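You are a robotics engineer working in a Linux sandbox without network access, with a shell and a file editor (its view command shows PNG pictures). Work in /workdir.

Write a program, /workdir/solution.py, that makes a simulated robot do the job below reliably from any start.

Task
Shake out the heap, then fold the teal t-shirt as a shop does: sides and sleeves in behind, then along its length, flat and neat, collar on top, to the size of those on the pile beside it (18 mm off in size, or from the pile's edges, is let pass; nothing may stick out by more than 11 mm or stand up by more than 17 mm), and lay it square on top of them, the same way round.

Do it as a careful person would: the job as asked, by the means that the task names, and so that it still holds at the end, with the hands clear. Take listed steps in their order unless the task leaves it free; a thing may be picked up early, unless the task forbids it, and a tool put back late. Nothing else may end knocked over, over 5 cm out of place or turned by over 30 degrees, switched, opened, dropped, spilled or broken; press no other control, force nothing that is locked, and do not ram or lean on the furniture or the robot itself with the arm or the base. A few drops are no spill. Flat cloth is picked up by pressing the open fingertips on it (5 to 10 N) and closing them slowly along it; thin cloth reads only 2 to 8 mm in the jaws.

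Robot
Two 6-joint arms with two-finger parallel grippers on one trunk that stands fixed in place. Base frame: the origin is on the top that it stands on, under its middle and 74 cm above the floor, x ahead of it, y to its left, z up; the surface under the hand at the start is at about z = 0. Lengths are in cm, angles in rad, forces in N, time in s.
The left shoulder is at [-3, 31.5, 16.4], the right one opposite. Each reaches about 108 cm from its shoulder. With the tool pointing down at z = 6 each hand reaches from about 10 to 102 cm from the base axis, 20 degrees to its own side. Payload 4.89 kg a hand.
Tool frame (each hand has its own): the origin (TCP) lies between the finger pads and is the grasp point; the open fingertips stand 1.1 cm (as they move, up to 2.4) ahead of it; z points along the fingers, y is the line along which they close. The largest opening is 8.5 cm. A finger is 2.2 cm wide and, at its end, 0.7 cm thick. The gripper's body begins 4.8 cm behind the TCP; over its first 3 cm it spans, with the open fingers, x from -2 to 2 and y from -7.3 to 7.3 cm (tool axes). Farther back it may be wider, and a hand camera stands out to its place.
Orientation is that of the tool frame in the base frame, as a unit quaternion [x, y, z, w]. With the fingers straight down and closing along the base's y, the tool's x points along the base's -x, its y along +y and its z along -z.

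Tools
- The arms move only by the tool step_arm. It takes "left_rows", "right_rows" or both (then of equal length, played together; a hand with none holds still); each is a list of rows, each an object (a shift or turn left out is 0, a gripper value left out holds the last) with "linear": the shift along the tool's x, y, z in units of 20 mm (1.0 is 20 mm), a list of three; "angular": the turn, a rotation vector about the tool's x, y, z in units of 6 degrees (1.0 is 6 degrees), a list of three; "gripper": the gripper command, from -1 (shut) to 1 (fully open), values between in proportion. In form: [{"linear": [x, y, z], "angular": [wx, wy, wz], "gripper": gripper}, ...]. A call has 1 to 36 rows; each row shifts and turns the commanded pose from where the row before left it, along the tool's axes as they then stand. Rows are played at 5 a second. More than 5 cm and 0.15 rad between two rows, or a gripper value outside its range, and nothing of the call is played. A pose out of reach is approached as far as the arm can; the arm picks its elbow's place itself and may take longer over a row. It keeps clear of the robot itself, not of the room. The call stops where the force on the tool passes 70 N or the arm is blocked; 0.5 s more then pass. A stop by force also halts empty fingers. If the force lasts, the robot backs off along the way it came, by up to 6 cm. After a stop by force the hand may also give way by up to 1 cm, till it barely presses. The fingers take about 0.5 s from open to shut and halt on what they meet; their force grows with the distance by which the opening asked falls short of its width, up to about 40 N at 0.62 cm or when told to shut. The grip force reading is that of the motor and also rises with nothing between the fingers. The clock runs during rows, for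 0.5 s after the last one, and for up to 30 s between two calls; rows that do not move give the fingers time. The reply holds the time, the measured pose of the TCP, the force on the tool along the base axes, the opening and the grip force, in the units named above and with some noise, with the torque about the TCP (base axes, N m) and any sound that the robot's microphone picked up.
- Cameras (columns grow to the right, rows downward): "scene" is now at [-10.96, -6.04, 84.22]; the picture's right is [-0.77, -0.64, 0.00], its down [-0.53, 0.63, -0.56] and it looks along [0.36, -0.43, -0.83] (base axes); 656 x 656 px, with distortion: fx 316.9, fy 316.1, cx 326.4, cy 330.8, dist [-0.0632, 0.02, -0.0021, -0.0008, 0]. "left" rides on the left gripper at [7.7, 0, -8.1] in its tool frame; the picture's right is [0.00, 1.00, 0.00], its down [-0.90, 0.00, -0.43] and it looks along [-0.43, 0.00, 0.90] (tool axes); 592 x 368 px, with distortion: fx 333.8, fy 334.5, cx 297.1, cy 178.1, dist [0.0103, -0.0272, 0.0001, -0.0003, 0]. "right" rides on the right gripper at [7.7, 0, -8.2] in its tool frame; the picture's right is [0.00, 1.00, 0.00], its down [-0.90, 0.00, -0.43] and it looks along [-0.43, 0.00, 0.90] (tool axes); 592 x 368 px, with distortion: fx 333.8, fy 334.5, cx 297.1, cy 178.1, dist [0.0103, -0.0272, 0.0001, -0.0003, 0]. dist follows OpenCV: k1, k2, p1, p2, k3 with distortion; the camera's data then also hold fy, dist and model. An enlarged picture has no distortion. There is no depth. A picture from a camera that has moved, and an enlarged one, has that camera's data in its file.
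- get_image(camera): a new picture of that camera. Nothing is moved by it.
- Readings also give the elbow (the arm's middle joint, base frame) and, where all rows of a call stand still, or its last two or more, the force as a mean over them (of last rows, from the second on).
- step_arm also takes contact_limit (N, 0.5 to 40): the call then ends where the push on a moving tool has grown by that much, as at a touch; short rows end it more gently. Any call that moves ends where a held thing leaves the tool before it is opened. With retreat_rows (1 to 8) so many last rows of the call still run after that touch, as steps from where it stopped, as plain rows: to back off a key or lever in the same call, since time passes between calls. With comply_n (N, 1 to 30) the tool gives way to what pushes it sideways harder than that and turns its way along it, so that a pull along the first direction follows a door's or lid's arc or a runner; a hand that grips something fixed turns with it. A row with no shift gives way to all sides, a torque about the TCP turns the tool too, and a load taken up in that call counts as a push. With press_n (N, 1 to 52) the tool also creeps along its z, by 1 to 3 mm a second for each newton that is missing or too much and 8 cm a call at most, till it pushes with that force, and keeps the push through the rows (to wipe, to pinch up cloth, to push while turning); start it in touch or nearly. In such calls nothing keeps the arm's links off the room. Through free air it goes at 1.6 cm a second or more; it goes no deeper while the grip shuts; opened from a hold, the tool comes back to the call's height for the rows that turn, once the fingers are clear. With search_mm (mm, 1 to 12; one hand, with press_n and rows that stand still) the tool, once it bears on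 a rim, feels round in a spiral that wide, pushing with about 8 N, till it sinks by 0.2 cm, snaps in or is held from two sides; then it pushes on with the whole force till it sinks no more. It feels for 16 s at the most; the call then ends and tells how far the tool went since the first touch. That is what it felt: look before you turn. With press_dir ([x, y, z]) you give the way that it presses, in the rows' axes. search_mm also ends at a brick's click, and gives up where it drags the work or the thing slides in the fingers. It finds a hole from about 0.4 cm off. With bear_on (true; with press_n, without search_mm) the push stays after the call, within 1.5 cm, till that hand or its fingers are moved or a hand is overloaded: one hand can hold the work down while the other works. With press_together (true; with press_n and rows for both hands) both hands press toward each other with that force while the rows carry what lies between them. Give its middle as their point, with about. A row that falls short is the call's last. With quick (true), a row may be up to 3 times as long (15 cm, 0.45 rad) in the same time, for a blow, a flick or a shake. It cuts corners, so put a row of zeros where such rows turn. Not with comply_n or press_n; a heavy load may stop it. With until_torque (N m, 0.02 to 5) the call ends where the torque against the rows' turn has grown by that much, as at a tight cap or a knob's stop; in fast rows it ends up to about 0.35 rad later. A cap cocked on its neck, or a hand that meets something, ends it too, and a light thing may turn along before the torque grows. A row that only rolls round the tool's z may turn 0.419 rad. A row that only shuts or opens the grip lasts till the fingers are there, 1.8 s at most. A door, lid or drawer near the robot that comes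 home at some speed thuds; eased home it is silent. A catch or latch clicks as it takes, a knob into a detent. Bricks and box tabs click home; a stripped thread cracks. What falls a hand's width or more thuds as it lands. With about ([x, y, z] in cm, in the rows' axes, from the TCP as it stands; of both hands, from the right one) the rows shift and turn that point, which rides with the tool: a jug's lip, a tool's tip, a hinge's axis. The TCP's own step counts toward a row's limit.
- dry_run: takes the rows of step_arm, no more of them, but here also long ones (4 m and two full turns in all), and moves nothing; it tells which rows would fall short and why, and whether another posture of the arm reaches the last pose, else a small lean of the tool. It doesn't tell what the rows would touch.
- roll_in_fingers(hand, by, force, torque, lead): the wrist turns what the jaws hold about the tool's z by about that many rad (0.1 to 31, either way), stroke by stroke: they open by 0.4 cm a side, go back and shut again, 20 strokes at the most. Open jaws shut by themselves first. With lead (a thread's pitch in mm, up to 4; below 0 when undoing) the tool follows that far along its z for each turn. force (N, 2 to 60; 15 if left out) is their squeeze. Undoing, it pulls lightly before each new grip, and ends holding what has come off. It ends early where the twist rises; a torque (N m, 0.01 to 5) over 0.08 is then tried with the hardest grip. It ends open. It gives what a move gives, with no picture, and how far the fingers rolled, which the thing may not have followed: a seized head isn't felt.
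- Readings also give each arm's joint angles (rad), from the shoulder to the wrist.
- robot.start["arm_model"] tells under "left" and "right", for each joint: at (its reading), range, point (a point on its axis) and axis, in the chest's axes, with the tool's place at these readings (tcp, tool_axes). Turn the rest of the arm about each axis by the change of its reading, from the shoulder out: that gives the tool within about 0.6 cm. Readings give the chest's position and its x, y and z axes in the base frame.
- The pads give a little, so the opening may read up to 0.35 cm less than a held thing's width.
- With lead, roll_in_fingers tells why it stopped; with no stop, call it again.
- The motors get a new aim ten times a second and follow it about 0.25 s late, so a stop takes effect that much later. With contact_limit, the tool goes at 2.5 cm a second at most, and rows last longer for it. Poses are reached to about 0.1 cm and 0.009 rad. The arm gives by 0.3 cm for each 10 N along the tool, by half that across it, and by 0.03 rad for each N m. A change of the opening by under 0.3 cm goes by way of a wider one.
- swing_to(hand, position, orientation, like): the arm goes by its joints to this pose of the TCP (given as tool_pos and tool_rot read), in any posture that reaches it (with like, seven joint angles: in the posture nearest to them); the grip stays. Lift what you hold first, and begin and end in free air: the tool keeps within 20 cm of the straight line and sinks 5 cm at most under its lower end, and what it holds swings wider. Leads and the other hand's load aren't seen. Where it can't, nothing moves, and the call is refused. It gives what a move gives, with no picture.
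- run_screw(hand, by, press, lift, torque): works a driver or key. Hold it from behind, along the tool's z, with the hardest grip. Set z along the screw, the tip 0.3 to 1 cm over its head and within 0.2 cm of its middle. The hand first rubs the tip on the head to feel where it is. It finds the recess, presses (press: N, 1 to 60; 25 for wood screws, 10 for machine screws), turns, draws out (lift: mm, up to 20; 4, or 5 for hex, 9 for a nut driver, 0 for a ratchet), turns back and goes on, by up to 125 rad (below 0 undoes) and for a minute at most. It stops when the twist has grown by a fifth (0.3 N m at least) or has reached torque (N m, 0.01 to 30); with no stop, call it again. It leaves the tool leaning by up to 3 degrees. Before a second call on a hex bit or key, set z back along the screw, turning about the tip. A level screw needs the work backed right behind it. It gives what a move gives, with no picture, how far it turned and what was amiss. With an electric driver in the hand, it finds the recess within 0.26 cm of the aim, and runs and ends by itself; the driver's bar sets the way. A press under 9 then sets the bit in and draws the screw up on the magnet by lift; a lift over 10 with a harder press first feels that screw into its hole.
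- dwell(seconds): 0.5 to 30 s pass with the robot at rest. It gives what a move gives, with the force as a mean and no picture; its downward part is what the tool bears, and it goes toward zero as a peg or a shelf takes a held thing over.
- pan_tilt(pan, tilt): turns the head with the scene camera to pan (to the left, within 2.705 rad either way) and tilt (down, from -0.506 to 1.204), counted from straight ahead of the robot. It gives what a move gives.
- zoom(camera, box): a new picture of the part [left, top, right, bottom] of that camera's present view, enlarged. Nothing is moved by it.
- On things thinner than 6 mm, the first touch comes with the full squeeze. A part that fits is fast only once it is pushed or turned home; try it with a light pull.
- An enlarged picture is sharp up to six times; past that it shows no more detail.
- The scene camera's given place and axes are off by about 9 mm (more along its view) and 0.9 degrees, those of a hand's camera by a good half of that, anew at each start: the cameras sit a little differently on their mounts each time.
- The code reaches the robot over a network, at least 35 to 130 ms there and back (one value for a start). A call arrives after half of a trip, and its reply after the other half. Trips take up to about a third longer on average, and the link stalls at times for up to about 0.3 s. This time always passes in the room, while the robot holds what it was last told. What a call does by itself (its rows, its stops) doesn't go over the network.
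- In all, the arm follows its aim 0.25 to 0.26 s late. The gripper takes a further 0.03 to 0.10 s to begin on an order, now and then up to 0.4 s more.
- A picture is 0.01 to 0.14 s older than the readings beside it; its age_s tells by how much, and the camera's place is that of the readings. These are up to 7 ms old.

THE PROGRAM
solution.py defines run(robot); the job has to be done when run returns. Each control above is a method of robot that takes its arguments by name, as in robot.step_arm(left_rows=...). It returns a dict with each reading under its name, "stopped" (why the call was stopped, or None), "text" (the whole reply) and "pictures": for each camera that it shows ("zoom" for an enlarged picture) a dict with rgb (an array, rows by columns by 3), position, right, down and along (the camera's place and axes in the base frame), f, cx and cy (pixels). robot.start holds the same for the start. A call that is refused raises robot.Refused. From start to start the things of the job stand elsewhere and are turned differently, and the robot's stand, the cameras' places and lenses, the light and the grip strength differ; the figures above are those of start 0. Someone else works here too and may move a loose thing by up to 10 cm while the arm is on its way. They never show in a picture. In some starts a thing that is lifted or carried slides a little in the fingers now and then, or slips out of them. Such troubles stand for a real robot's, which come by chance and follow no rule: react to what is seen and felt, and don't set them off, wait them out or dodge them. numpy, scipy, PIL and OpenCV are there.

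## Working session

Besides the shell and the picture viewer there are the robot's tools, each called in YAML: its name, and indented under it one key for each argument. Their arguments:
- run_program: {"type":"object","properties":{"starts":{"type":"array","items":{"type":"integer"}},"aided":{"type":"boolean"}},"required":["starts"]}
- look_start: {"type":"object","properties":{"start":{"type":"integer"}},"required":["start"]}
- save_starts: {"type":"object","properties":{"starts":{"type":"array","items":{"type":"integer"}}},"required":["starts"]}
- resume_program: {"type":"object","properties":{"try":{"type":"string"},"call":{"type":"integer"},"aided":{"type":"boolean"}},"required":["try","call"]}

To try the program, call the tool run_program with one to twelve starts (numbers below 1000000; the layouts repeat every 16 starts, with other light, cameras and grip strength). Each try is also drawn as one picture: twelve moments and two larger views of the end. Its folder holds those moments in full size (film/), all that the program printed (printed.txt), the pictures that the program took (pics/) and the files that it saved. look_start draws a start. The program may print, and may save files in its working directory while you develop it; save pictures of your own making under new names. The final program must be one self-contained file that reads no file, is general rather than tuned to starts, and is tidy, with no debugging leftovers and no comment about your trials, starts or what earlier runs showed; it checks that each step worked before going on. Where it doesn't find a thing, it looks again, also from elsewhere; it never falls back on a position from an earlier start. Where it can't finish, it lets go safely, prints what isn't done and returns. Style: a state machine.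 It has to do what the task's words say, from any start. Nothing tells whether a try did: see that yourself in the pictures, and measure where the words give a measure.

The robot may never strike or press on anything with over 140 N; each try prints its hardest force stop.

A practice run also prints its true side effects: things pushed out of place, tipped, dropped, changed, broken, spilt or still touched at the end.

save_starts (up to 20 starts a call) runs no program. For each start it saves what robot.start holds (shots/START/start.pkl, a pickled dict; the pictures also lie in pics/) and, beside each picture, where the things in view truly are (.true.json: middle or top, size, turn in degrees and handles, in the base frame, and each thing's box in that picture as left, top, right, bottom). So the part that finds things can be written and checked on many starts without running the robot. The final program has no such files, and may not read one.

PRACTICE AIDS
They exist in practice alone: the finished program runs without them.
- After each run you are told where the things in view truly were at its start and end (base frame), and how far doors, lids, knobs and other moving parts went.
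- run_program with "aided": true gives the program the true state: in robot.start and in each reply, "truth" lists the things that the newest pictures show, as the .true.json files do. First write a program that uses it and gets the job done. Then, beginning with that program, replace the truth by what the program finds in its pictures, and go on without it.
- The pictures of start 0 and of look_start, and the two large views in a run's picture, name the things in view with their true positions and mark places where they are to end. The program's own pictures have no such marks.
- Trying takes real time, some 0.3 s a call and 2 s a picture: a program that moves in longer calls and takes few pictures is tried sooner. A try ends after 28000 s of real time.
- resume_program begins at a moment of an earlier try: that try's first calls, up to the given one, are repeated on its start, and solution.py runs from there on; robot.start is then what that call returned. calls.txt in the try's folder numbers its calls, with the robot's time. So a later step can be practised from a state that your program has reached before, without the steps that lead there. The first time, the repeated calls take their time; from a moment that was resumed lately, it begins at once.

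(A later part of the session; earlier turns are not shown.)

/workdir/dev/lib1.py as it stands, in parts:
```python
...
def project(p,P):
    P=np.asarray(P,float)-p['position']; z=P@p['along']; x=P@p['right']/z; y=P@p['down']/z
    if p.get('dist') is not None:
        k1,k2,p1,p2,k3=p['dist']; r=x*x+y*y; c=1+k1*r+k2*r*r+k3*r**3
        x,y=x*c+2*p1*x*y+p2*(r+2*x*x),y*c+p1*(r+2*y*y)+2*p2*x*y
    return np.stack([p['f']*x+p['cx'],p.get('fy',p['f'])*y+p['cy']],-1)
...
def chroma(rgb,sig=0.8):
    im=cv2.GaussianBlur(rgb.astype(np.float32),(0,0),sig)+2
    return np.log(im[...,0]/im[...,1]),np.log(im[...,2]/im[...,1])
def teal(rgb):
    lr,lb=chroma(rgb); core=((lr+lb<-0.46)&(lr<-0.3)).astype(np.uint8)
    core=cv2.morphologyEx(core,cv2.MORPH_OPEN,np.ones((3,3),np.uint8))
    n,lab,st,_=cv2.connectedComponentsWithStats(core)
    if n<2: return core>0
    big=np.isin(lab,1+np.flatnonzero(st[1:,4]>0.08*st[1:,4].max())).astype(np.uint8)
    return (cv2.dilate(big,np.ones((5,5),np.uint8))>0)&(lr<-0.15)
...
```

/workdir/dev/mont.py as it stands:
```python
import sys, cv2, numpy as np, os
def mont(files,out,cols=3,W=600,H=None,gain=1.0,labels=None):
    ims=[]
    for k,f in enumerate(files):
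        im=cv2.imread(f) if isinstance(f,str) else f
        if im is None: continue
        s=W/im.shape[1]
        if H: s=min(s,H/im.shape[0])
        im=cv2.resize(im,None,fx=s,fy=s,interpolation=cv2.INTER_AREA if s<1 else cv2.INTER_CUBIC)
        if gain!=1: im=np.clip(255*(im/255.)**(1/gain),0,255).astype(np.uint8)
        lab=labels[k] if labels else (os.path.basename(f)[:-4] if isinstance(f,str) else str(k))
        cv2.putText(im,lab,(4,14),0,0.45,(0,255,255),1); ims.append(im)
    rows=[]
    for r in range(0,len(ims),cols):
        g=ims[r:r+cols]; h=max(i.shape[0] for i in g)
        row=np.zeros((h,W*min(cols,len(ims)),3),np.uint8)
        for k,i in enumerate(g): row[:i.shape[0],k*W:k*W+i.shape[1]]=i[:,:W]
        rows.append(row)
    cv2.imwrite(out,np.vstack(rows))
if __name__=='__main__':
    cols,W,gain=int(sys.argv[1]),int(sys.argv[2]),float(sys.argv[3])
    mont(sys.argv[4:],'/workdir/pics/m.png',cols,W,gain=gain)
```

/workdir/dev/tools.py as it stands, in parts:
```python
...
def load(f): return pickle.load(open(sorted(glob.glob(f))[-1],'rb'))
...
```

View /workdir/pics/m.png

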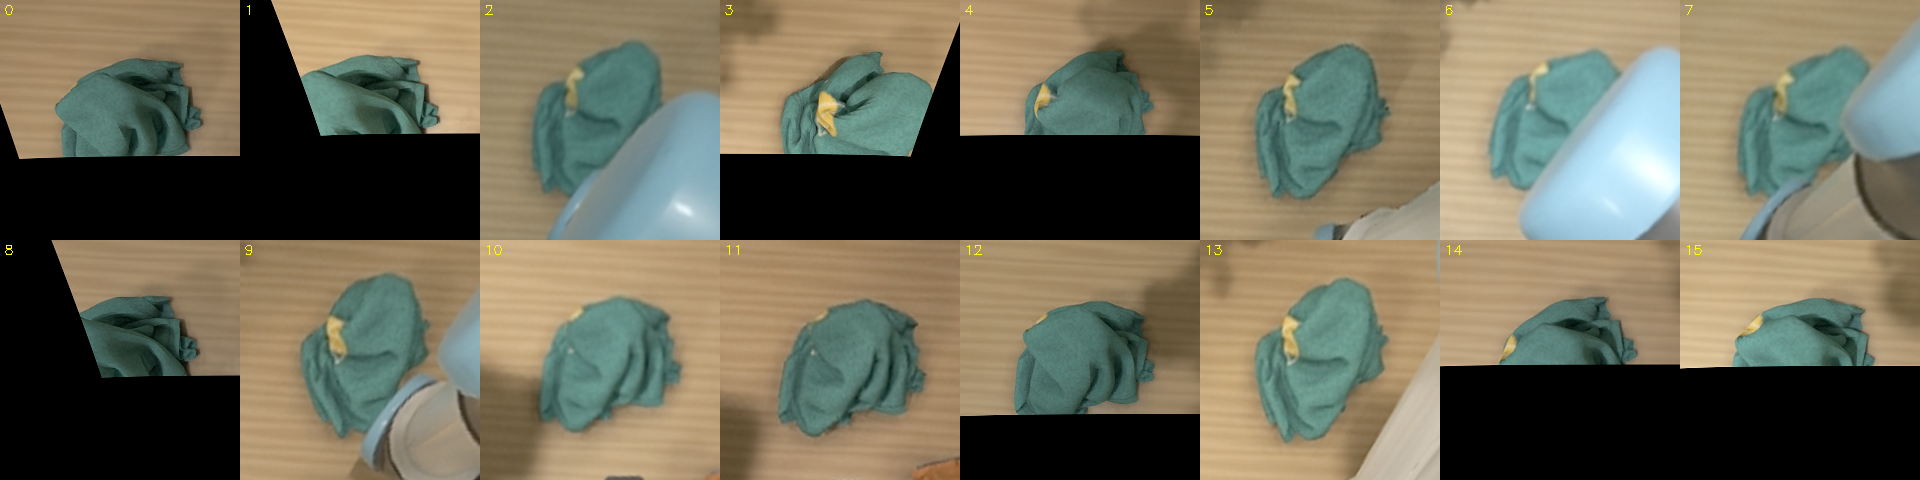

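```bash
cd /workdir; cat dev/e6.py; grep -n "def first\|pan_tilt" dev/*.py | head; python3 - <<'E'
exec(open('/workdir/dev/tools.py').read())
import json
def med(p,P):
    uv=project(p,P).round().astype(int); H,W=p['rgb'].shape[:2]; ok=(uv[:,0]>0)&(uv[:,0]<W)&(uv[:,1]>0)&(uv[:,1]<H)&((P-p['position'])@p['along']>5)
    lr,lb=chroma(p['rgb']); uv=uv[ok]; return np.stack([lr[uv[:,1],uv[:,0]],lb[uv[:,1],uv[:,0]],p['rgb'][uv[:,1],uv[:,0],1]],1)
rng=np.random.default_rng(0)
for s in range(16):
    S=pickle.load(open(f'/workdir/shots/{s}/start.pkl','rb')); out=[]
    for c in('scene','right','left'):
        p=S['pictures'][c]
        w=med(p,np.c_[rng.uniform(15,58,3000),rng.uniform(-50,25,3000),np.zeros(3000)]); w=w[(w[:,0]>0.05)&(w[:,1]<-0.15)]
        wl=med(p,np.c_[rng.uniform(78,90,3000),rng.uniform(-40,20,3000),np.zeros(3000)]); wl=wl[(wl[:,0]>-0.1)&(wl[:,2]>50)]
        lr,lb=chroma(p['rgb']); m=np.median(w,0) if len(w)>30 else [np.nan]*3; o=(lr>m[0]+0.17)&(p['rgb'][...,0]>40); t=teal(p['rgb'])
        out.append('%s w %.2f %.2f(p99 %.2f) wall %s or %s te %s'%(c[0],m[0],m[1],np.percentile(w[:,0],97) if len(w)>30 else 0,'%.2f %.2f'%tuple(np.median(wl,0)[:2]) if len(wl)>30 else '-','%.2f %.2f'%(np.median(lr[o]),np.median(lb[o])) if o.sum()>300 else '-','%.2f %.2f'%(np.median(lr[t]),np.median(lb[t])) if t.sum()>200 else '-'))
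    print(s,' | '.join(out))
E
```

```text
def run(robot):
    b=Bot(robot)
    b.fast(right=([22,-66,32],down(0,-25))).go(quick=True); o=b.call('get_image',camera='right'); pile=[t for t in o['truth'] if 'orange' in t['name']][0]; log(pile); park(b)
    S=overview(b,'flat'); q=fit_shirt(S)[0][1]; log(q)
    side_fold(b,S,q,'right',35,2.5); fine(b,'side1'); S=overview(b,'side1')
    side_fold(b,S,q,'left',0,2.5); fine(b,'side2'); S=overview(b,'side2')
    length_fold(b,S,q,2.5); fine(b,'len'); S=overview(b,'len')
    carry(b,S,q,pile); log(b.call('get_image',camera='right')['truth'])
dev/e1.py:10:    b.call('pan_tilt',pan=0,tilt=1.1); b.show()
dev/e2.py:9:    b.call('pan_tilt',pan=0,tilt=0.8)
dev/e3.py:3:    b.call('pan_tilt',pan=0,tilt=1.1)
dev/e4.py:9:    b.call('pan_tilt',pan=0,tilt=0.85)
dev/e4.py:46:    b.call('pan_tilt',pan=0,tilt=1.1); b.show('pan')
dev/e5.py:4:    b.call('pan_tilt',pan=0,tilt=1.1); park(b); b.show('parked'); b.pic('scene','start')
dev/fold.py:65:    b.call('pan_tilt',pan=-1.1,tilt=0.9); b.pic('scene','there',box=[200,180,460,440])
dev/mock.py:24:    def pan_tilt(s,**k): return s.out()
dev/mock.py:25:    dwell=pan_tilt
0 s w 0.22 -0.42(p99 0.24) wall 0.09 -0.26 or 0.51 -0.78 te -0.55 -0.10 | r w 0.26 -0.42(p99 0.28) wall 0.13 -0.27 or - te -0.52 -0.13 | l w 0.27 -0.46(p99 0.29) wall 0.14 -0.30 or - te -0.51 -0.14
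1 s w 0.22 -0.45(p99 0.26) wall 0.11 -0.30 or - te - | r w 0.25 -0.45(p99 0.29) wall 0.15 -0.31 or 0.57 -0.77 te -0.49 -0.18 | l w 0.22 -0.40(p99 0.26) wall 0.10 -0.24 or - te -0.55 -0.09
2 s w 0.17 -0.39(p99 0.19) wall 0.04 -0.24 or - te -0.62 -0.07 | r w 0.27 -0.44(p99 0.29) wall 0.15 -0.31 or - te -0.50 -0.14 | l w 0.27 -0.46(p99 0.30) wall 0.14 -0.30 or - te -0.52 -0.14
3 s w 0.22 -0.43(p99 0.26) wall 0.11 -0.28 or - te -0.53 -0.11 | r w 0.23 -0.45(p99 0.25) wall 0.12 -0.34 or 0.54 -0.82 te -0.55 -0.21 | l w 0.26 -0.46(p99 0.28) wall 0.13 -0.30 or - te -0.51 -0.13
4 s w 0.21 -0.39(p99 0.24) wall 0.08 -0.24 or - te -0.51 -0.09 | r w 0.25 -0.41(p99 0.27) wall 0.14 -0.29 or - te -0.52 -0.12 | l w 0.26 -0.40(p99 0.28) wall 0.14 -0.26 or - te -0.47 -0.10
5 s w 0.21 -0.43(p99 0.23) wall 0.07 -0.24 or - te -0.55 -0.10 | r w 0.26 -0.47(p99 0.28) wall 0.13 -0.30 or - te - | l w 0.24 -0.44(p99 0.26) wall 0.10 -0.26 or - te -0.55 -0.10
6 s w 0.18 -0.34(p99 0.21) wall 0.06 -0.19 or 0.49 -0.73 te -0.57 -0.02 | r w 0.20 -0.36(p99 0.24) wall 0.10 -0.22 or - te -0.55 -0.09 | l w 0.22 -0.37(p99 0.26) wall 0.11 -0.22 or - te -0.53 -0.06
7 s w 0.16 -0.38(p99 0.19) wall 0.07 -0.26 or 0.47 -0.71 te -0.58 -0.07 | r w 0.17 -0.38(p99 0.20) wall 0.06 -0.24 or - te -0.58 -0.09 | l w 0.23 -0.39(p99 0.26) wall 0.14 -0.28 or - te -
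8 s w 0.32 -0.43(p99 0.35) wall 0.19 -0.27 or 0.61 -0.79 te -0.44 -0.11 | r w 0.24 -0.39(p99 0.26) wall 0.12 -0.26 or - te -0.57 -0.19 | l w 0.27 -0.42(p99 0.29) wall 0.14 -0.26 or - te -0.51 -0.11
9 s w 0.25 -0.43(p99 0.27) wall 0.12 -0.29 or - te -0.51 -0.12 | r w 0.26 -0.44(p99 0.28) wall 0.13 -0.30 or - te -0.54 -0.25 | l w 0.24 -0.46(p99 0.26) wall 0.10 -0.30 or - te -0.58 -0.16
10 s w 0.24 -0.42(p99 0.26) wall 0.12 -0.27 or 0.53 -0.73 te -0.52 -0.10 | r w 0.25 -0.44(p99 0.28) wall 0.13 -0.30 or - te - | l w 0.24 -0.44(p99 0.28) wall 0.16 -0.34 or - te -
11 s w 0.29 -0.44(p99 0.31) wall 0.16 -0.29 or 0.57 -0.74 te -0.49 -0.12 | r w 0.28 -0.42(p99 0.30) wall 0.14 -0.27 or - te - | l w 0.31 -0.41(p99 0.33) wall 0.20 -0.30 or - te -
12 s w 0.22 -0.40(p99 0.23) wall 0.09 -0.26 or - te - | r w 0.23 -0.42(p99 0.26) wall 0.10 -0.26 or - te -0.56 -0.12 | l w 0.20 -0.39(p99 0.22) wall 0.08 -0.25 or - te -
13 s w 0.24 -0.45(p99 0.28) wall 0.13 -0.30 or 0.55 -0.78 te -0.50 -0.14 | r w 0.25 -0.41(p99 0.28) wall 0.14 -0.29 or - te - | l w 0.25 -0.45(p99 0.28) wall 0.13 -0.30 or - te -0.51 -0.14
14 s w 0.29 -0.43(p99 0.32) wall 0.16 -0.27 or 0.61 -0.87 te -0.46 -0.11 | r w 0.24 -0.40(p99 0.27) wall 0.12 -0.25 or - te -0.52 -0.10 | l w 0.28 -0.42(p99 0.30) wall 0.15 -0.27 or - te -0.43 -0.17
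15 s w 0.25 -0.45(p99 0.28) wall 0.14 -0.31 or 0.57 -0.87 te -0.43 -0.14 | r w 0.21 -0.41(p99 0.24) wall 0.11 -0.28 or 0.55 -0.95 te -0.54 -0.11 | l w 0.21 -0.42(p99 0.24) wall 0.10 -0.28 or - te -0.55 -0.13
```

```bash
cd /workdir; ls dev runs; cat dev/p0_head.py; cat dev/dbg.py
```

```text
dev:
arm.py
dbg.py
e1.py
e10.py
e11.py
e2.py
e3.py
e4.py
e5.py
e6.py
e7.py
e8.py
e9.py
fold.py
lib0.py
lib1.py
m6.py
m7.py
m8.py
mock.py
mont.py
overs.py
p0_head.py
shape.py
tools.py
topview.py
unfold.py
vis_old.py

runs:
002_start1
003_start0
004_start0
005_start1
005_start10
005_start11
005_start13
005_start4
005_start5
006_start13
006_start3
006_start5
006_start9
007_start13
007_start3
007_start5
007_start9
008_start13
009_start13
010_start13
011_start13
012_start10
012_start13
013_start10
013_start13
014_start13
015_start13
016_start13
016_start7
017_start13
018_start13
import cv2
import numpy as np
from scipy import ndimage, optimize
from scipy.spatial.transform import Rotation

HANDS = ("left", "right")
SIDE = {"left": 1, "right": -1}
OTHER = {"left": "right", "right": "left"}
DOWN = np.diag([-1.0, 1.0, -1.0])
TIP = 2.4
OPEN = 8.5
X, Y = np.eye(2)


class Setback(Exception):
    """A step went wrong in a way that letting go and looking again may mend."""


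def unit(v):
    v = np.asarray(v, float)
    return v / max(np.linalg.norm(v), 1e-9)


def turned(xy, angle):
    c, s = np.cos(angle), np.sin(angle)
    return np.stack([c * xy[..., 0] - s * xy[..., 1], s * xy[..., 0] + c * xy[..., 1]], -1)


def left_of(d):
    return np.array([-d[1], d[0]])


def heading(d):
    return np.degrees(np.arctan2(d[1], d[0]))


def toward(degrees):
    return turned(X, np.radians(degrees))


def nearest(angle, wanted, period=360):
    return wanted + (angle - wanted + period / 2) % period - period / 2


def jaw_yaw(d, wanted):
    """The yaw nearest to the wanted one at which the jaws close along d."""
    return nearest(heading(d) - 90, wanted, 180)


def pose(xy, z, yaw=0.0, lean=(0.0, 0.0)):
    """Place of the shut fingertips, yaw, and the way that the gripper's body leans (degrees)."""
    return np.array([*xy, z, yaw, *lean], float)


def shifted(p, xy=(0.0, 0.0), z=0.0):
    return p + pose(xy, z)


def tool_frame(p):
    swing = Rotation.from_rotvec(np.radians([-p[5], p[4], 0]))
    axes = (swing * Rotation.from_euler("z", p[3], degrees=True)).as_matrix() @ DOWN
    return p[:3] - TIP * axes[:, 2], axes


class Arms:
    """Keeps the commanded poses, gathers rows for both hands and plays them."""

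    def __init__(self, robot):
        self.robot = robot
        self.reading = robot.start
        self.rows = []
        self.at = {h: self.measured(h) for h in HANDS}

    def measured(self, hand):
        axes = Rotation.from_quat(self.reading[hand + "_tool_rot"]).as_matrix()
        up = -axes[:, 2]
        lean = unit(up[:2]) * np.degrees(np.arccos(np.clip(up[2], -1, 1)))
        level = tool_frame(pose((0, 0), 0, 0, lean))[1].T @ axes
        joints = np.degrees(self.reading[hand + "_joint angles"])
        yaw = nearest(-heading(level[:2, 0]), joints[0] - joints[-1])
        return np.r_[self.reading[hand + "_tool_pos"] - TIP * up, yaw, lean]

    def call(self, name, **arguments):
        reply = getattr(self.robot, name)(**arguments)
        if "left_tool_pos" in reply:
            self.reading = reply
        return reply

    def to(self, goals=None, grip=None, step=4.5, turn=0.135, rows=1):
        """Queues a straight move. grip maps a hand to an opening, or to a first and a last one."""
        goals = goals or {}
        for hand, goal in goals.items():
            change = goal - self.at[hand]
            angle = np.radians(np.linalg.norm(change[3:]))
            way = np.linalg.norm(change[:3]) + TIP * np.radians(np.linalg.norm(change[4:]))
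            rows = max(rows, int(np.ceil(way / step)), int(np.ceil(angle / turn)))
        start = dict(self.at)
        for k in range(1, rows + 1):
            row = {h: {} for h in {*goals, *(grip or ())}}
            for hand, goal in goals.items():
                place, axes = tool_frame(self.at[hand])
                self.at[hand] = start[hand] + (goal - start[hand]) * k / rows
                new_place, new_axes = tool_frame(self.at[hand])
                row[hand]["linear"] = (axes.T @ (new_place - place) / 2).tolist()
                row[hand]["angular"] = (Rotation.from_matrix(axes.T @ new_axes).as_rotvec(degrees=True) / 6).tolist()
            for hand, width in (grip or {}).items():
                first, last = np.broadcast_to(width, 2)
                row[hand]["gripper"] = float(2 * (first + (last - first) * k / rows) / OPEN - 1)
            self.rows.append(row)
        return self

    def fast(self, goals, grip=None):
        return self.to(goals, grip, step=12, turn=0.33)

    def by(self, hands, xy=(0.0, 0.0), z=0.0, **options):
        return self.to({h: shifted(self.at[h], xy[h] if isinstance(xy, dict) else xy, z) for h in hands}, **options)

    def wait(self, rows=1):
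        return self.to(rows=rows)

    def go(self, **options):
        """Plays the queued rows; raises Setback unless the hands arrive or a touch was asked for."""
        rows, self.rows = self.rows, []
        hands = [h for h in HANDS if any(h in row for row in rows)] or ["left"]
        feeling = "press_n" in options or "contact_limit" in options
        if not feeling:
            options["quick"] = any(np.linalg.norm(r.get("linear", 0)) > 2.45 or np.linalg.norm(r.get("angular", 0)) > 1.4
                                   for row in rows for r in row.values())
        for first in range(0, len(rows), 36):
            part = {h + "_rows": [row.get(h, {}) for row in rows[first:first + 36]] for h in hands}
            reply = self.call("step_arm", **part, **options)
            short = "out of reach" in reply["text"]
            if reply["stopped"] or short:
                break
        off = max(np.linalg.norm(self.measured(h)[:3] - self.at[h][:3]) for h in hands)
        if reply["stopped"] or short or off > 1.5:
            self.at.update({h: self.measured(h) for h in hands})
            if not feeling and (reply["stopped"] or off > 1.5):
                raise Setback(reply["stopped"] or "a hand did not get where it was sent")
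        elif feeling:
            for hand in hands:
                self.at[hand][:3] = self.measured(hand)[:3]

    def picture(self, camera, box=None):
        if box is None:
            return self.call("get_image", camera=camera)["pictures"][camera]
        return self.call("zoom", camera=camera, box=[int(b) for b in box])["pictures"]["zoom"]


# ---- development aids
import time, pickle, sys
np.set_printoptions(precision=2, suppress=True, linewidth=200)
_D=dict(log=None,n=0,t0=time.time(),calls=0)
def log(*a):
    if _D['log'] is None: _D['log']=open('log.txt','w')
    print(*a,file=_D['log'],flush=True)
_call=Arms.call
def _logged(s,name,**k):
    o=_call(s,name,**k); _D['calls']+=1
    fr=sys._getframe(1); names=[]
    while fr and len(names)<2:
        if fr.f_code.co_name not in('go','picture','<lambda>','<dictcomp>','<listcomp>','snap'): names.append(fr.f_code.co_name)
        fr=fr.f_back
    tag='<'.join(names); f=lambda v:' '.join('%.1f'%x for x in v); r=s.reading
    if name in('get_image','zoom'):
        p=o['pictures']['zoom' if name=='zoom' else k['camera']]; _D['n']+=1; nm='%03d_%s_%s'%(_D['n'],_D.pop('name',names[0]),k['camera'][0])
        cv2.imwrite(nm+'.png',p['rgb'][...,::-1]); pickle.dump({**p,'truth':o.get('truth'),'read':{a:v for a,v in r.items() if a not in('pictures','arm_model')}},open(nm+'.pkl','wb'))
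    else:
        log('#%d'%_D['calls'],tag,'t',r['time_s'],'r%.0f'%(time.time()-_D['t0']),*[f"| {f(s.measured(h)[:3])} F {f(r[h+'_force'])} o{r[h+'_opening']} g{r[h+'_grip_force']:.0f}" for h in HANDS if name!='step_arm' or h+'_rows' in k])
        for l in o['text'].split('\n'):
            if not l.startswith(('left_','right_','chest','head','time','left joints allow','right joints allow')) and l.strip(): log('    !',l[:220])
    return o
Arms.call=_logged
def snap(arms,name,camera,box=None):
    _D['name']=name; return arms.picture(camera,box)
```

```bash
cd /workdir; cat dev/vis_old.py
```

```text
def project(p,P):
    P=np.asarray(P,float)-p['position']; z=P@p['along']; x=P@p['right']/z; y=P@p['down']/z
    if p.get('dist') is not None:
        k1,k2,p1,p2,k3=p['dist']; r=x*x+y*y; c=1+k1*r+k2*r*r+k3*r**3
        x,y=x*c+2*p1*x*y+p2*(r+2*x*x),y*c+p1*(r+2*y*y)+2*p2*x*y
    return np.stack([p['f']*x+p['cx'],p.get('fy',p['f'])*y+p['cy']],-1)
def rays(p,uv):
    uv=np.asarray(uv,float).reshape(-1,1,2)
    K=np.array([[p['f'],0,p['cx']],[0,p.get('fy',p['f']),p['cy']],[0,0,1]])
    d=p.get('dist'); n=cv2.undistortPoints(uv,K,None if d is None else np.array(d,float)).reshape(-1,2)
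    return n[:,:1]*p['right']+n[:,1:]*p['down']+p['along']
def onplane(p,uv,z=0,ax=2):
    d=rays(p,uv); return p['position']+d*((z-p['position'][ax])/d[:,ax])[:,None]
def chroma(rgb,sig=0.8):
    im=cv2.GaussianBlur(rgb.astype(np.float32),(0,0),sig)+2
    return np.log(im[...,0]/im[...,1]),np.log(im[...,2]/im[...,1])
def teal(rgb):
    lr,lb=chroma(rgb); core=((lr+lb<-0.46)&(lr<-0.3)).astype(np.uint8)
    core=cv2.morphologyEx(core,cv2.MORPH_OPEN,np.ones((3,3),np.uint8))
    n,lab,st,_=cv2.connectedComponentsWithStats(core)
    if n<2: return core>0
    big=np.isin(lab,1+np.flatnonzero(st[1:,4]>0.08*st[1:,4].max())).astype(np.uint8)
    return (cv2.dilate(big,np.ones((5,5),np.uint8))>0)&(lr<-0.15)
def pix(mask): v,u=np.nonzero(mask); return np.stack([u,v],1)
from scipy import ndimage, optimize
# ---- plan views of the table
class Plan:
    def __init__(s,x0,x1,y0,y1,res):
        s.o=np.array([x0,y0],float); s.res=res
        X,Y=np.meshgrid(np.arange(x0,x1,res),np.arange(y0,y1,res),indexing='ij'); s.xy=np.stack([X,Y],-1)
    def view(s,p,z):
        P=np.dstack([s.xy,np.full(s.xy.shape[:2],z)]); uv=project(p,P).astype(np.float32); d=P-p['position']
        uv[d@p['along']<0.5*np.linalg.norm(d,axis=-1)]=-9
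        return cv2.remap(p['rgb'],uv[...,0],uv[...,1],cv2.INTER_LINEAR)
    def at(s,field,xy):
        ij=(np.asarray(xy)-s.o)/s.res
        return ndimage.map_coordinates(field,np.moveaxis(ij,-1,0),order=1,mode='nearest')
    def sdf(s,mask):
        m=mask.astype(np.uint8); dt=lambda a:cv2.distanceTransform(a,cv2.DIST_L2,cv2.DIST_MASK_PRECISE)
        return np.where(mask,0.5-dt(m),dt(1-m)-0.5)*s.res
    def contour(s,mask):
        c=max(cv2.findContours(mask.astype(np.uint8),cv2.RETR_EXTERNAL,cv2.CHAIN_APPROX_NONE)[0],key=cv2.contourArea)
        return c[:,0,::-1]*s.res+s.o
def classify(rgb):
    "shirt (with its print) and bare table"
    lr,lb=chroma(rgb); m=teal(rgb); v=cv2.GaussianBlur(rgb.astype(np.float32),(0,0),0.8)[...,1]
    if not m.any(): return m,(lr>0.1)&(lb<-0.22),m
    yellow=(lb<-0.62)&(lr<0.42)&(lr>-0.05)&(v>1.15*np.median(v[m]))
    yellow=cv2.morphologyEx(yellow.astype(np.uint8),cv2.MORPH_OPEN,np.ones((3,3),np.uint8))
    n,lab=cv2.connectedComponents(yellow); near=cv2.dilate(m.astype(np.uint8),np.ones((7,7),np.uint8))>0
    yellow=np.isin(lab,np.unique(lab[near&(lab>0)]))
    bright=v>1.2*np.median(v[m])
    m=ndimage.binary_fill_holes(cv2.morphologyEx((m|yellow).astype(np.uint8),cv2.MORPH_CLOSE,np.ones((5,5),np.uint8)))
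    yellow|=(cv2.erode(m.astype(np.uint8),np.ones((7,7),np.uint8))>0)&bright&(lr>-0.2)
    return m,(lr>0.1)&(lb<-0.22)&~m,yellow
class Sight:
    def __init__(s,plan,p,z=0.5):
        s.plan=plan; s.rgb=plan.view(p,z); s.mask,s.wood,s.yellow=classify(s.rgb)
        s.area=s.mask.sum()*plan.res**2
        if s.area<5: return
        s.sd=plan.sdf(s.mask); s.free=-plan.sdf(s.wood)
        c=plan.contour(s.mask); s.outline=c; s.edge=c[plan.at(s.free,c)>-0.9]
        s.centre=plan.xy[s.mask].mean(0); s.planet=plan.xy[s.yellow].mean(0) if s.yellow.sum()*plan.res**2>1.5 else None
# ---- the shirt's pattern: u across, v from the hem up
HALF=np.array([[17.8,0],[17.8,29.0],[21.6,27.8],[26.6,37.8],[6.0,46.0]])
PATTERN=np.vstack([HALF,[[0,44.8]],HALF[::-1]*[-1,1]])-[0,23]
def resample(poly,step):
    out=[]
    for a,b in zip(poly,np.roll(poly,-1,0)):
        n=max(1,int(round(np.linalg.norm(b-a)/step))); out+=[a+(b-a)*k/n for k in range(n)]
    return np.array(out)
PGRID=Plan(-70,70,-70,70,0.2)
_m=np.zeros(PGRID.xy.shape[:2],np.uint8); cv2.fillPoly(_m,[np.round((PATTERN-PGRID.o)[:,::-1]/PGRID.res*16).astype(np.int32)],1,shift=4)
PSD=PGRID.sdf(_m>0); PRIM=resample(PATTERN,3.0)
def turn(xy,a):
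    c,s=np.cos(a),np.sin(a); return np.stack([c*xy[...,0]-s*xy[...,1],s*xy[...,0]+c*xy[...,1]],-1)
def place(q,uv):
    "where pattern points lie for q = x, y, turn, fold normal's angle, fold offset; and their depth on the kept side"
    q=np.asarray(q)[...,None,:]; w=turn(uv,q[...,2])+q[...,:2]; n=np.stack([np.cos(q[...,3]),np.sin(q[...,3])],-1)
    d=(w*n).sum(-1)-q[...,4]; return w-2*np.minimum(d,0)[...,None]*n,d
def layers(q,xy):
    "distance of table points to the kept part, the folded part and the fold"
    q=np.asarray(q)[...,None,:]; n=np.stack([np.cos(q[...,3]),np.sin(q[...,3])],-1); d=(xy*n).sum(-1)-q[...,4]
    f=lambda w:PGRID.at(PSD,turn(w-q[...,:2],-q[...,2]))
    return f(xy+0*n),f(xy-2*d[...,None]*n),d
ROLL=0.8; PLANET=np.array([[0,7.0]])
def misfit(q,S,edge):
    a,b,d=layers(q,edge); w,dd=place(q,PRIM)
    out=np.where(S.plan.at(S.free,w)>-1.5,np.maximum(S.plan.at(S.sd,w),0),0)*(abs(dd)>1.5)
    parts=[np.maximum(np.minimum(a,b),ROLL-d),out]
    if S.planet is not None:
        far=np.linalg.norm(place(q,PLANET)[0]-S.planet,axis=-1); parts.append(np.repeat(np.maximum(far-4.5,0),len(edge)//8,-1))
    return np.concatenate(parts,-1)
def cost(r): return np.mean(np.sqrt(1+np.minimum(r*r,64))-1,-1)
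def fit_shirt(S):
    edge=S.edge[np.linspace(0,len(S.edge)-1,110).astype(int)]; few=edge[::3]
    hull=cv2.approxPolyDP(cv2.convexHull(S.outline.astype(np.float32)),1.2,True)[:,0].astype(float)
    sides=sorted(zip(hull,np.roll(hull,-1,0)),key=lambda e:-np.linalg.norm(e[1]-e[0]))[:3]
    fits=[]
    def refine(q,free):
        r=optimize.least_squares(lambda x:misfit(np.r_[x,q[free:]],S,edge),q[:free],loss='soft_l1',x_scale=[1,1,.04,.04,1][:free],diff_step=None,max_nfev=25,jac=lambda x:jac(np.r_[x,q[free:]],free))
        q=np.r_[r.x,q[free:]]; fits.append((cost(misfit(q,S,edge))+(0.02 if free>3 else 0),q))
    def jac(q,free):
        h=np.array([.1,.1,.004,.002,.1]); D=np.diag(h)[:free]; r=misfit(np.vstack([q+D,q-D]),S,edge)
        return ((r[:free]-r[free:])/(2*h[:free,None])).T
    ang=np.radians(np.arange(0,360,12))
    Q=np.array([[*S.centre,a,0,-200] for a in ang]); 
    for k in np.argsort(cost(misfit(Q,S,few)))[:2]: refine(Q[k],3)
    for a,b in sides:
        t=unit(b-a); n=np.array([-t[1],t[0]]); n*=np.sign(n@(S.centre-a)); m=S.centre-n*(n@(S.centre-a))
        Q=np.array([[*(m+t*i+n*j),c,np.arctan2(n[1],n[0]),n@a-ROLL] for i in np.arange(-9,10,3) for j in np.arange(0,25,3) for c in ang])
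        c=cost(misfit(Q,S,few)); took=[]
        for k in np.argsort(c)[:60]:
            if len(took)<4 and all(abs((Q[k,2]-Q[j,2]+np.pi)%(2*np.pi)-np.pi)>0.3 for j in took): took.append(k); refine(Q[k],5)
    fits.sort(key=lambda f:f[0]); return fits
```

```bash
cd /workdir; cat dev/e10.py
```

```text
TABLE=Plan(2,70,-48,48,0.25)
PARK={h:pose((46,SIDE[h]*30),42) for h in HANDS}
def every(hs,v): return {h:v for h in hs}
def park(a): a.fast(PARK).go()
def overview(a,name): return Sight(TABLE,snap(a,name,'scene',[130,150,530,480]))
def fine(a,name): return snap(a,name,'scene',[220,200,440,440])
def aim(a,h,S,xy):
    plan=Plan(xy[0]-13,xy[0]+13,xy[1]-13,xy[1]+13,0.15); N=Sight(plan,a.picture(h),0.5)
    pts=S.edge[np.linalg.norm(S.edge-xy,axis=1)<7.5]
    if N.area<5 or len(pts)<10: return np.zeros(2)
    D=Plan(-4,4.01,-4,4.01,0.2).xy.reshape(-1,2); P=pts[::2]+D[:,None]
    c=np.minimum(abs(plan.at(N.sd,P)),1.2).mean(1)+0.01*np.linalg.norm(D,axis=1)
    log('  aim',h,D[c.argmin()],'%.2f'%c.min()); return D[c.argmin()]
def arc(a,start,end,z1,n=12):
    p0={h:a.at[h].copy() for h in start}
    for k in range(1,n+1):
        s=k/n; T={}
        for h in start:
            r=np.linalg.norm(end[h]-start[h])/2
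            T[h]=pose(p0[h][:2]+(end[h]-p0[h][:2])*(0.7*s+0.15*(1-np.cos(np.pi*s))),p0[h][2]+(z1[h]-p0[h][2])*s+0.78*r*np.sin(np.pi*s)**1.2,p0[h][3])
        a.to(T,step=15)
def fit_flat(S):
    best=None
    for c,q in fit_shirt(S)[:1]:
        x=q[:3].copy()
        for it in range(3):
            uv=turn(S.edge-x[:2],-x[2]); P=S.edge[((uv[:,1]<3)&(uv[:,1]>-19))|((uv[:,1]>17)&(abs(uv[:,0])<14))]
            x=optimize.least_squares(lambda x:PGRID.at(PSD,turn(P-x[:2],-x[2])),x,loss='soft_l1',f_scale=0.3,diff_step=None,jac='3-point',x_scale=[1,1,.05]).x
    V=turn(Y,x[2]); return x[:2],V
def reach(S,c,d,t,at):
    P=S.outline[abs((S.outline-c)@t-at)<1.1]; return c+t*at+d*((P-c)@d).max()
def box(S,V):
    "centre, axis, width, length of a folded piece"
    for it in range(2):
        U=left_of(V); u=S.outline@U; v=S.outline@V; m=(v>np.percentile(v,20))&(v<np.percentile(v,70)); mid=(u.min()+u.max())/2
        k=[np.polyfit(v[m&(s*(u-mid)>6)]-v.mean(),u[m&(s*(u-mid)>6)],1) for s in(1,-1)]
        V=unit(V+U*(k[0][0]+k[1][0])/2)
    log('box',V,'w %.1f'%(k[0][1]-k[1][1]),'l %.1f'%np.ptp(v),'taper %.3f'%(k[0][0]-k[1][0]))
    return U*(k[0][1]+k[1][1])/2+left_of(-U)*(v.min()+v.max())/2,V,k[0][1]-k[1][1],np.ptp(v)

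def edge_pinch(a,spots,S,e=2.5,gap=1.0,force=7,z=0.3,tilt=0,quick=False):
    hs=list(spots)
    a.fast({h:pose(xy,14,y) for h,(xy,o,y) in spots.items()},every(hs,OPEN)).go()
    at={h:xy+aim(a,h,S,xy) for h,(xy,o,y) in spots.items()}; w=e+gap
    a.to({h:pose(at[h]+(w/2-e)*o,3.5,y,o*tilt) for h,(xy,o,y) in spots.items()},every(hs,w)).by(hs,z=z-3.5,step=2).go()
    a.by(hs,rows=2)
    if quick: a.by(hs,{h:-(w-0.3)/2*spots[h][1] for h in hs},grip=every(hs,0),rows=2).by(hs)
    else: a.by(hs,{h:-(w-0.5)/2*spots[h][1] for h in hs},grip=every(hs,(w,0)),rows=5).by(hs)
    a.go(press_n=force)
    weak=[h for h in hs if a.reading[h+'_grip_force']<15]
    if weak: a.by(hs,z=0.2,grip={h:a.reading[h+'_opening']+0.35 for h in weak}).by(hs,z=0.2,grip=every(weak,0),rows=2).go()
    return at
def release(a,ahead,comb=3.5,w=3.0):
    hs=list(ahead); a.go()
    a.by(hs,{h:w/2*ahead[h] for h in hs},grip=every(hs,(0.6,w)),rows=3).wait().by(hs,{h:comb*ahead[h] for h in hs},rows=2).by(hs,z=8).go()
def side_fold(a,S,c,V,h,z1,e=2.5,quick=False):
    out=left_of(V); out=out*np.sign(out[1])*SIDE[h]
    vs=((S.outline-c)@V)[((S.outline-c)@(out+0.3*V)).argmax()]-1.8
    P=sorted([reach(S,c,out,V,-19),reach(S,c,out,V,vs)],key=lambda p:p[0])
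    spots={h:(P[0],out,jaw_yaw(out,-SIDE[h]*180)),OTHER[h]:(P[1],out,jaw_yaw(out,0))}; log(spots)
    at=edge_pinch(a,spots,S,e,quick=quick)
    start={k:at[k]-e*out for k in at}; end={k:start[k]-2*out*((spots[k][0]-c)@out-e-(10.2 if k==h else 10.6)) for k in at}
    arc(a,start,end,{h:1.2,OTHER[h]:z1},10); release(a,every(HANDS,-out))
    a.fast({k:pose(a.at[k][:2]+[0 if k!=h else 8,SIDE[k]*14],28,spots[k][2]/2) for k in HANDS}); park(a)
def length_fold(a,S,V,e=2.5):
    c,V,w,l=box(S,V); L=left_of(V); L=L*np.sign(L[1]); ed=lambda v:[(reach(S,c,s*L,V,v)-c)@L*s for s in(1,-1)]
    (l0,r0),(l1,r1)=ed(-l/2+4),ed(l/2-7); log('edges',l0,r0,l1,r1)
    spots={h:(reach(S,c,-V,L,u),-V,jaw_yaw(V,-SIDE[h]*90)) for h,u in(('left',l0-2.0),('right',2.0-r0))}; log(spots)
    at=edge_pinch(a,spots,S,e,z=0.5,quick=True); side=L*((l1-r1)-(l0-r0))/2
    top=np.mean([(reach(S,c,V,L,(l1-r1)/2+s*8.6)-c)@V for s in(1,-1)]); log('shoulders',top,l/2)
    start={k:at[k]+e*V for k in at}; end={k:start[k]+side+V*(top-0.5-(spots[k][0]-c)@V-2*e) for k in at}
    arc(a,start,end,every(HANDS,2.2),12); release(a,every(HANDS,V)); park(a)
def pile_now(a):
    T={t['name'].split()[1]:t for t in a.call('get_image',camera='right')['truth']}; log({k:(t['centre'],t.get('yaw'),t.get('top_z'),t.get('corners')) for k,t in T.items()})
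    return np.array([*T['orange']['centre'][:2],T['orange']['yaw']+90])
def look_at(a,p): a.fast({'right':pose(p[:2]+[2,0],30,0,(22,0))}).go(); return pile_now(a)
def drag(a,path,top,force=24,ahead=6):
    h='right'; at=lambda p,z:pose(p[:2]+ahead*toward(p[2]),z,p[2]-90)
    a.fast({h:at(path[0],top+8)},{h:8.0}).to({h:at(path[0],top)}).go()
    a.by([h],z=-0.6,rows=2).by([h],rows=4); z=a.at[h][2]
    for p,q in zip(path,path[1:]): a.to({h:at(q,z)},step=2.6)
    a.go(press_n=force); a.by([h],z=6,grip={h:OPEN}).go()
def carry(a,S,V,pile,e=3.0):
    c,V,w,l=box(S,V); L=left_of(V); L=L*np.sign(L[1]); ed=[(reach(S,c,s*L,V,l/2-6)-c)@L*s for s in(1,-1)]
    spots={h:(reach(S,c,V,L,u),V,jaw_yaw(V,-SIDE[h]*90)) for h,u in(('left',ed[0]-2.0),('right',2.0-ed[1]))}; log(spots)
    edge_pinch(a,spots,S,e,z=0.8,tilt=7); snap(a,'held','left'); snap(a,'held','right')
    m=(a.at['left'][:2]+a.at['right'][:2])/2; half=(a.at['left'][:2]-a.at['right'][:2])/2
    def both(m,z,rot): return {h:pose(m+SIDE[h]*turn(half,np.radians(rot)),z,spots[h][2]+rot) for h in HANDS}
    H=np.mean([(spots[h][0]-c)@V for h in HANDS])+l/2-e; D=-toward(pile[2]); rot=nearest(heading(D)-heading(-V),0); log('H',H,'rot',rot)
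    a.to(both(m-V*H*0.35,H*0.6,0)).to(both(m-V*H*0.8,H+8,0)).go(); snap(a,'hang','scene',[200,150,460,440])
    goal=pile[:2]+D*(H-l/2); m0=goal-D*(H-0.7)
    a.to(both(m0,H+8,rot)).wait(2).go(); snap(a,'turned','scene',[300,150,560,440])
    a.to(both(m0,H+4.1,rot))
    for s in np.linspace(0,1,9)[1:]: a.to(both(m0+(goal-m0)*s,4.1+1.8+(H-1.8)*(1-s**1.5),rot),step=8)
    release(a,every(HANDS,D)); a.fast({h:shifted(a.at[h],(8,SIDE[h]*4),16) for h in HANDS}); a.fast({'left':PARK['left']})
def run(robot):
    a=Arms(robot); park(a)
    S=overview(a,'flat'); c,V=fit_flat(S); log(c,V)
    side_fold(a,S,c,V,'right',1.4,quick=True); fine(a,'side1'); S=overview(a,'o')
    side_fold(a,S,c,V,'left',2.2,quick=True); fine(a,'side2'); S=overview(a,'o')
    length_fold(a,S,V); fine(a,'len')
    home=look_at(a,np.array([20,-62.])); D=toward(home[2]); way=[home,home+[*(D*4),-2],np.array([34,home[1],0]),np.array([42,-50,0]),np.array([42,-27,0])]
    drag(a,way,3.2); p=look_at(a,way[-1]); park(a); S=overview(a,'o')
    carry(a,S,V,p); p=look_at(a,p); snap(a,'laid','right')
    drag(a,[p]+way[-2::-1],4.6); p=look_at(a,home+[3,0,0]); snap(a,'end','right')
```

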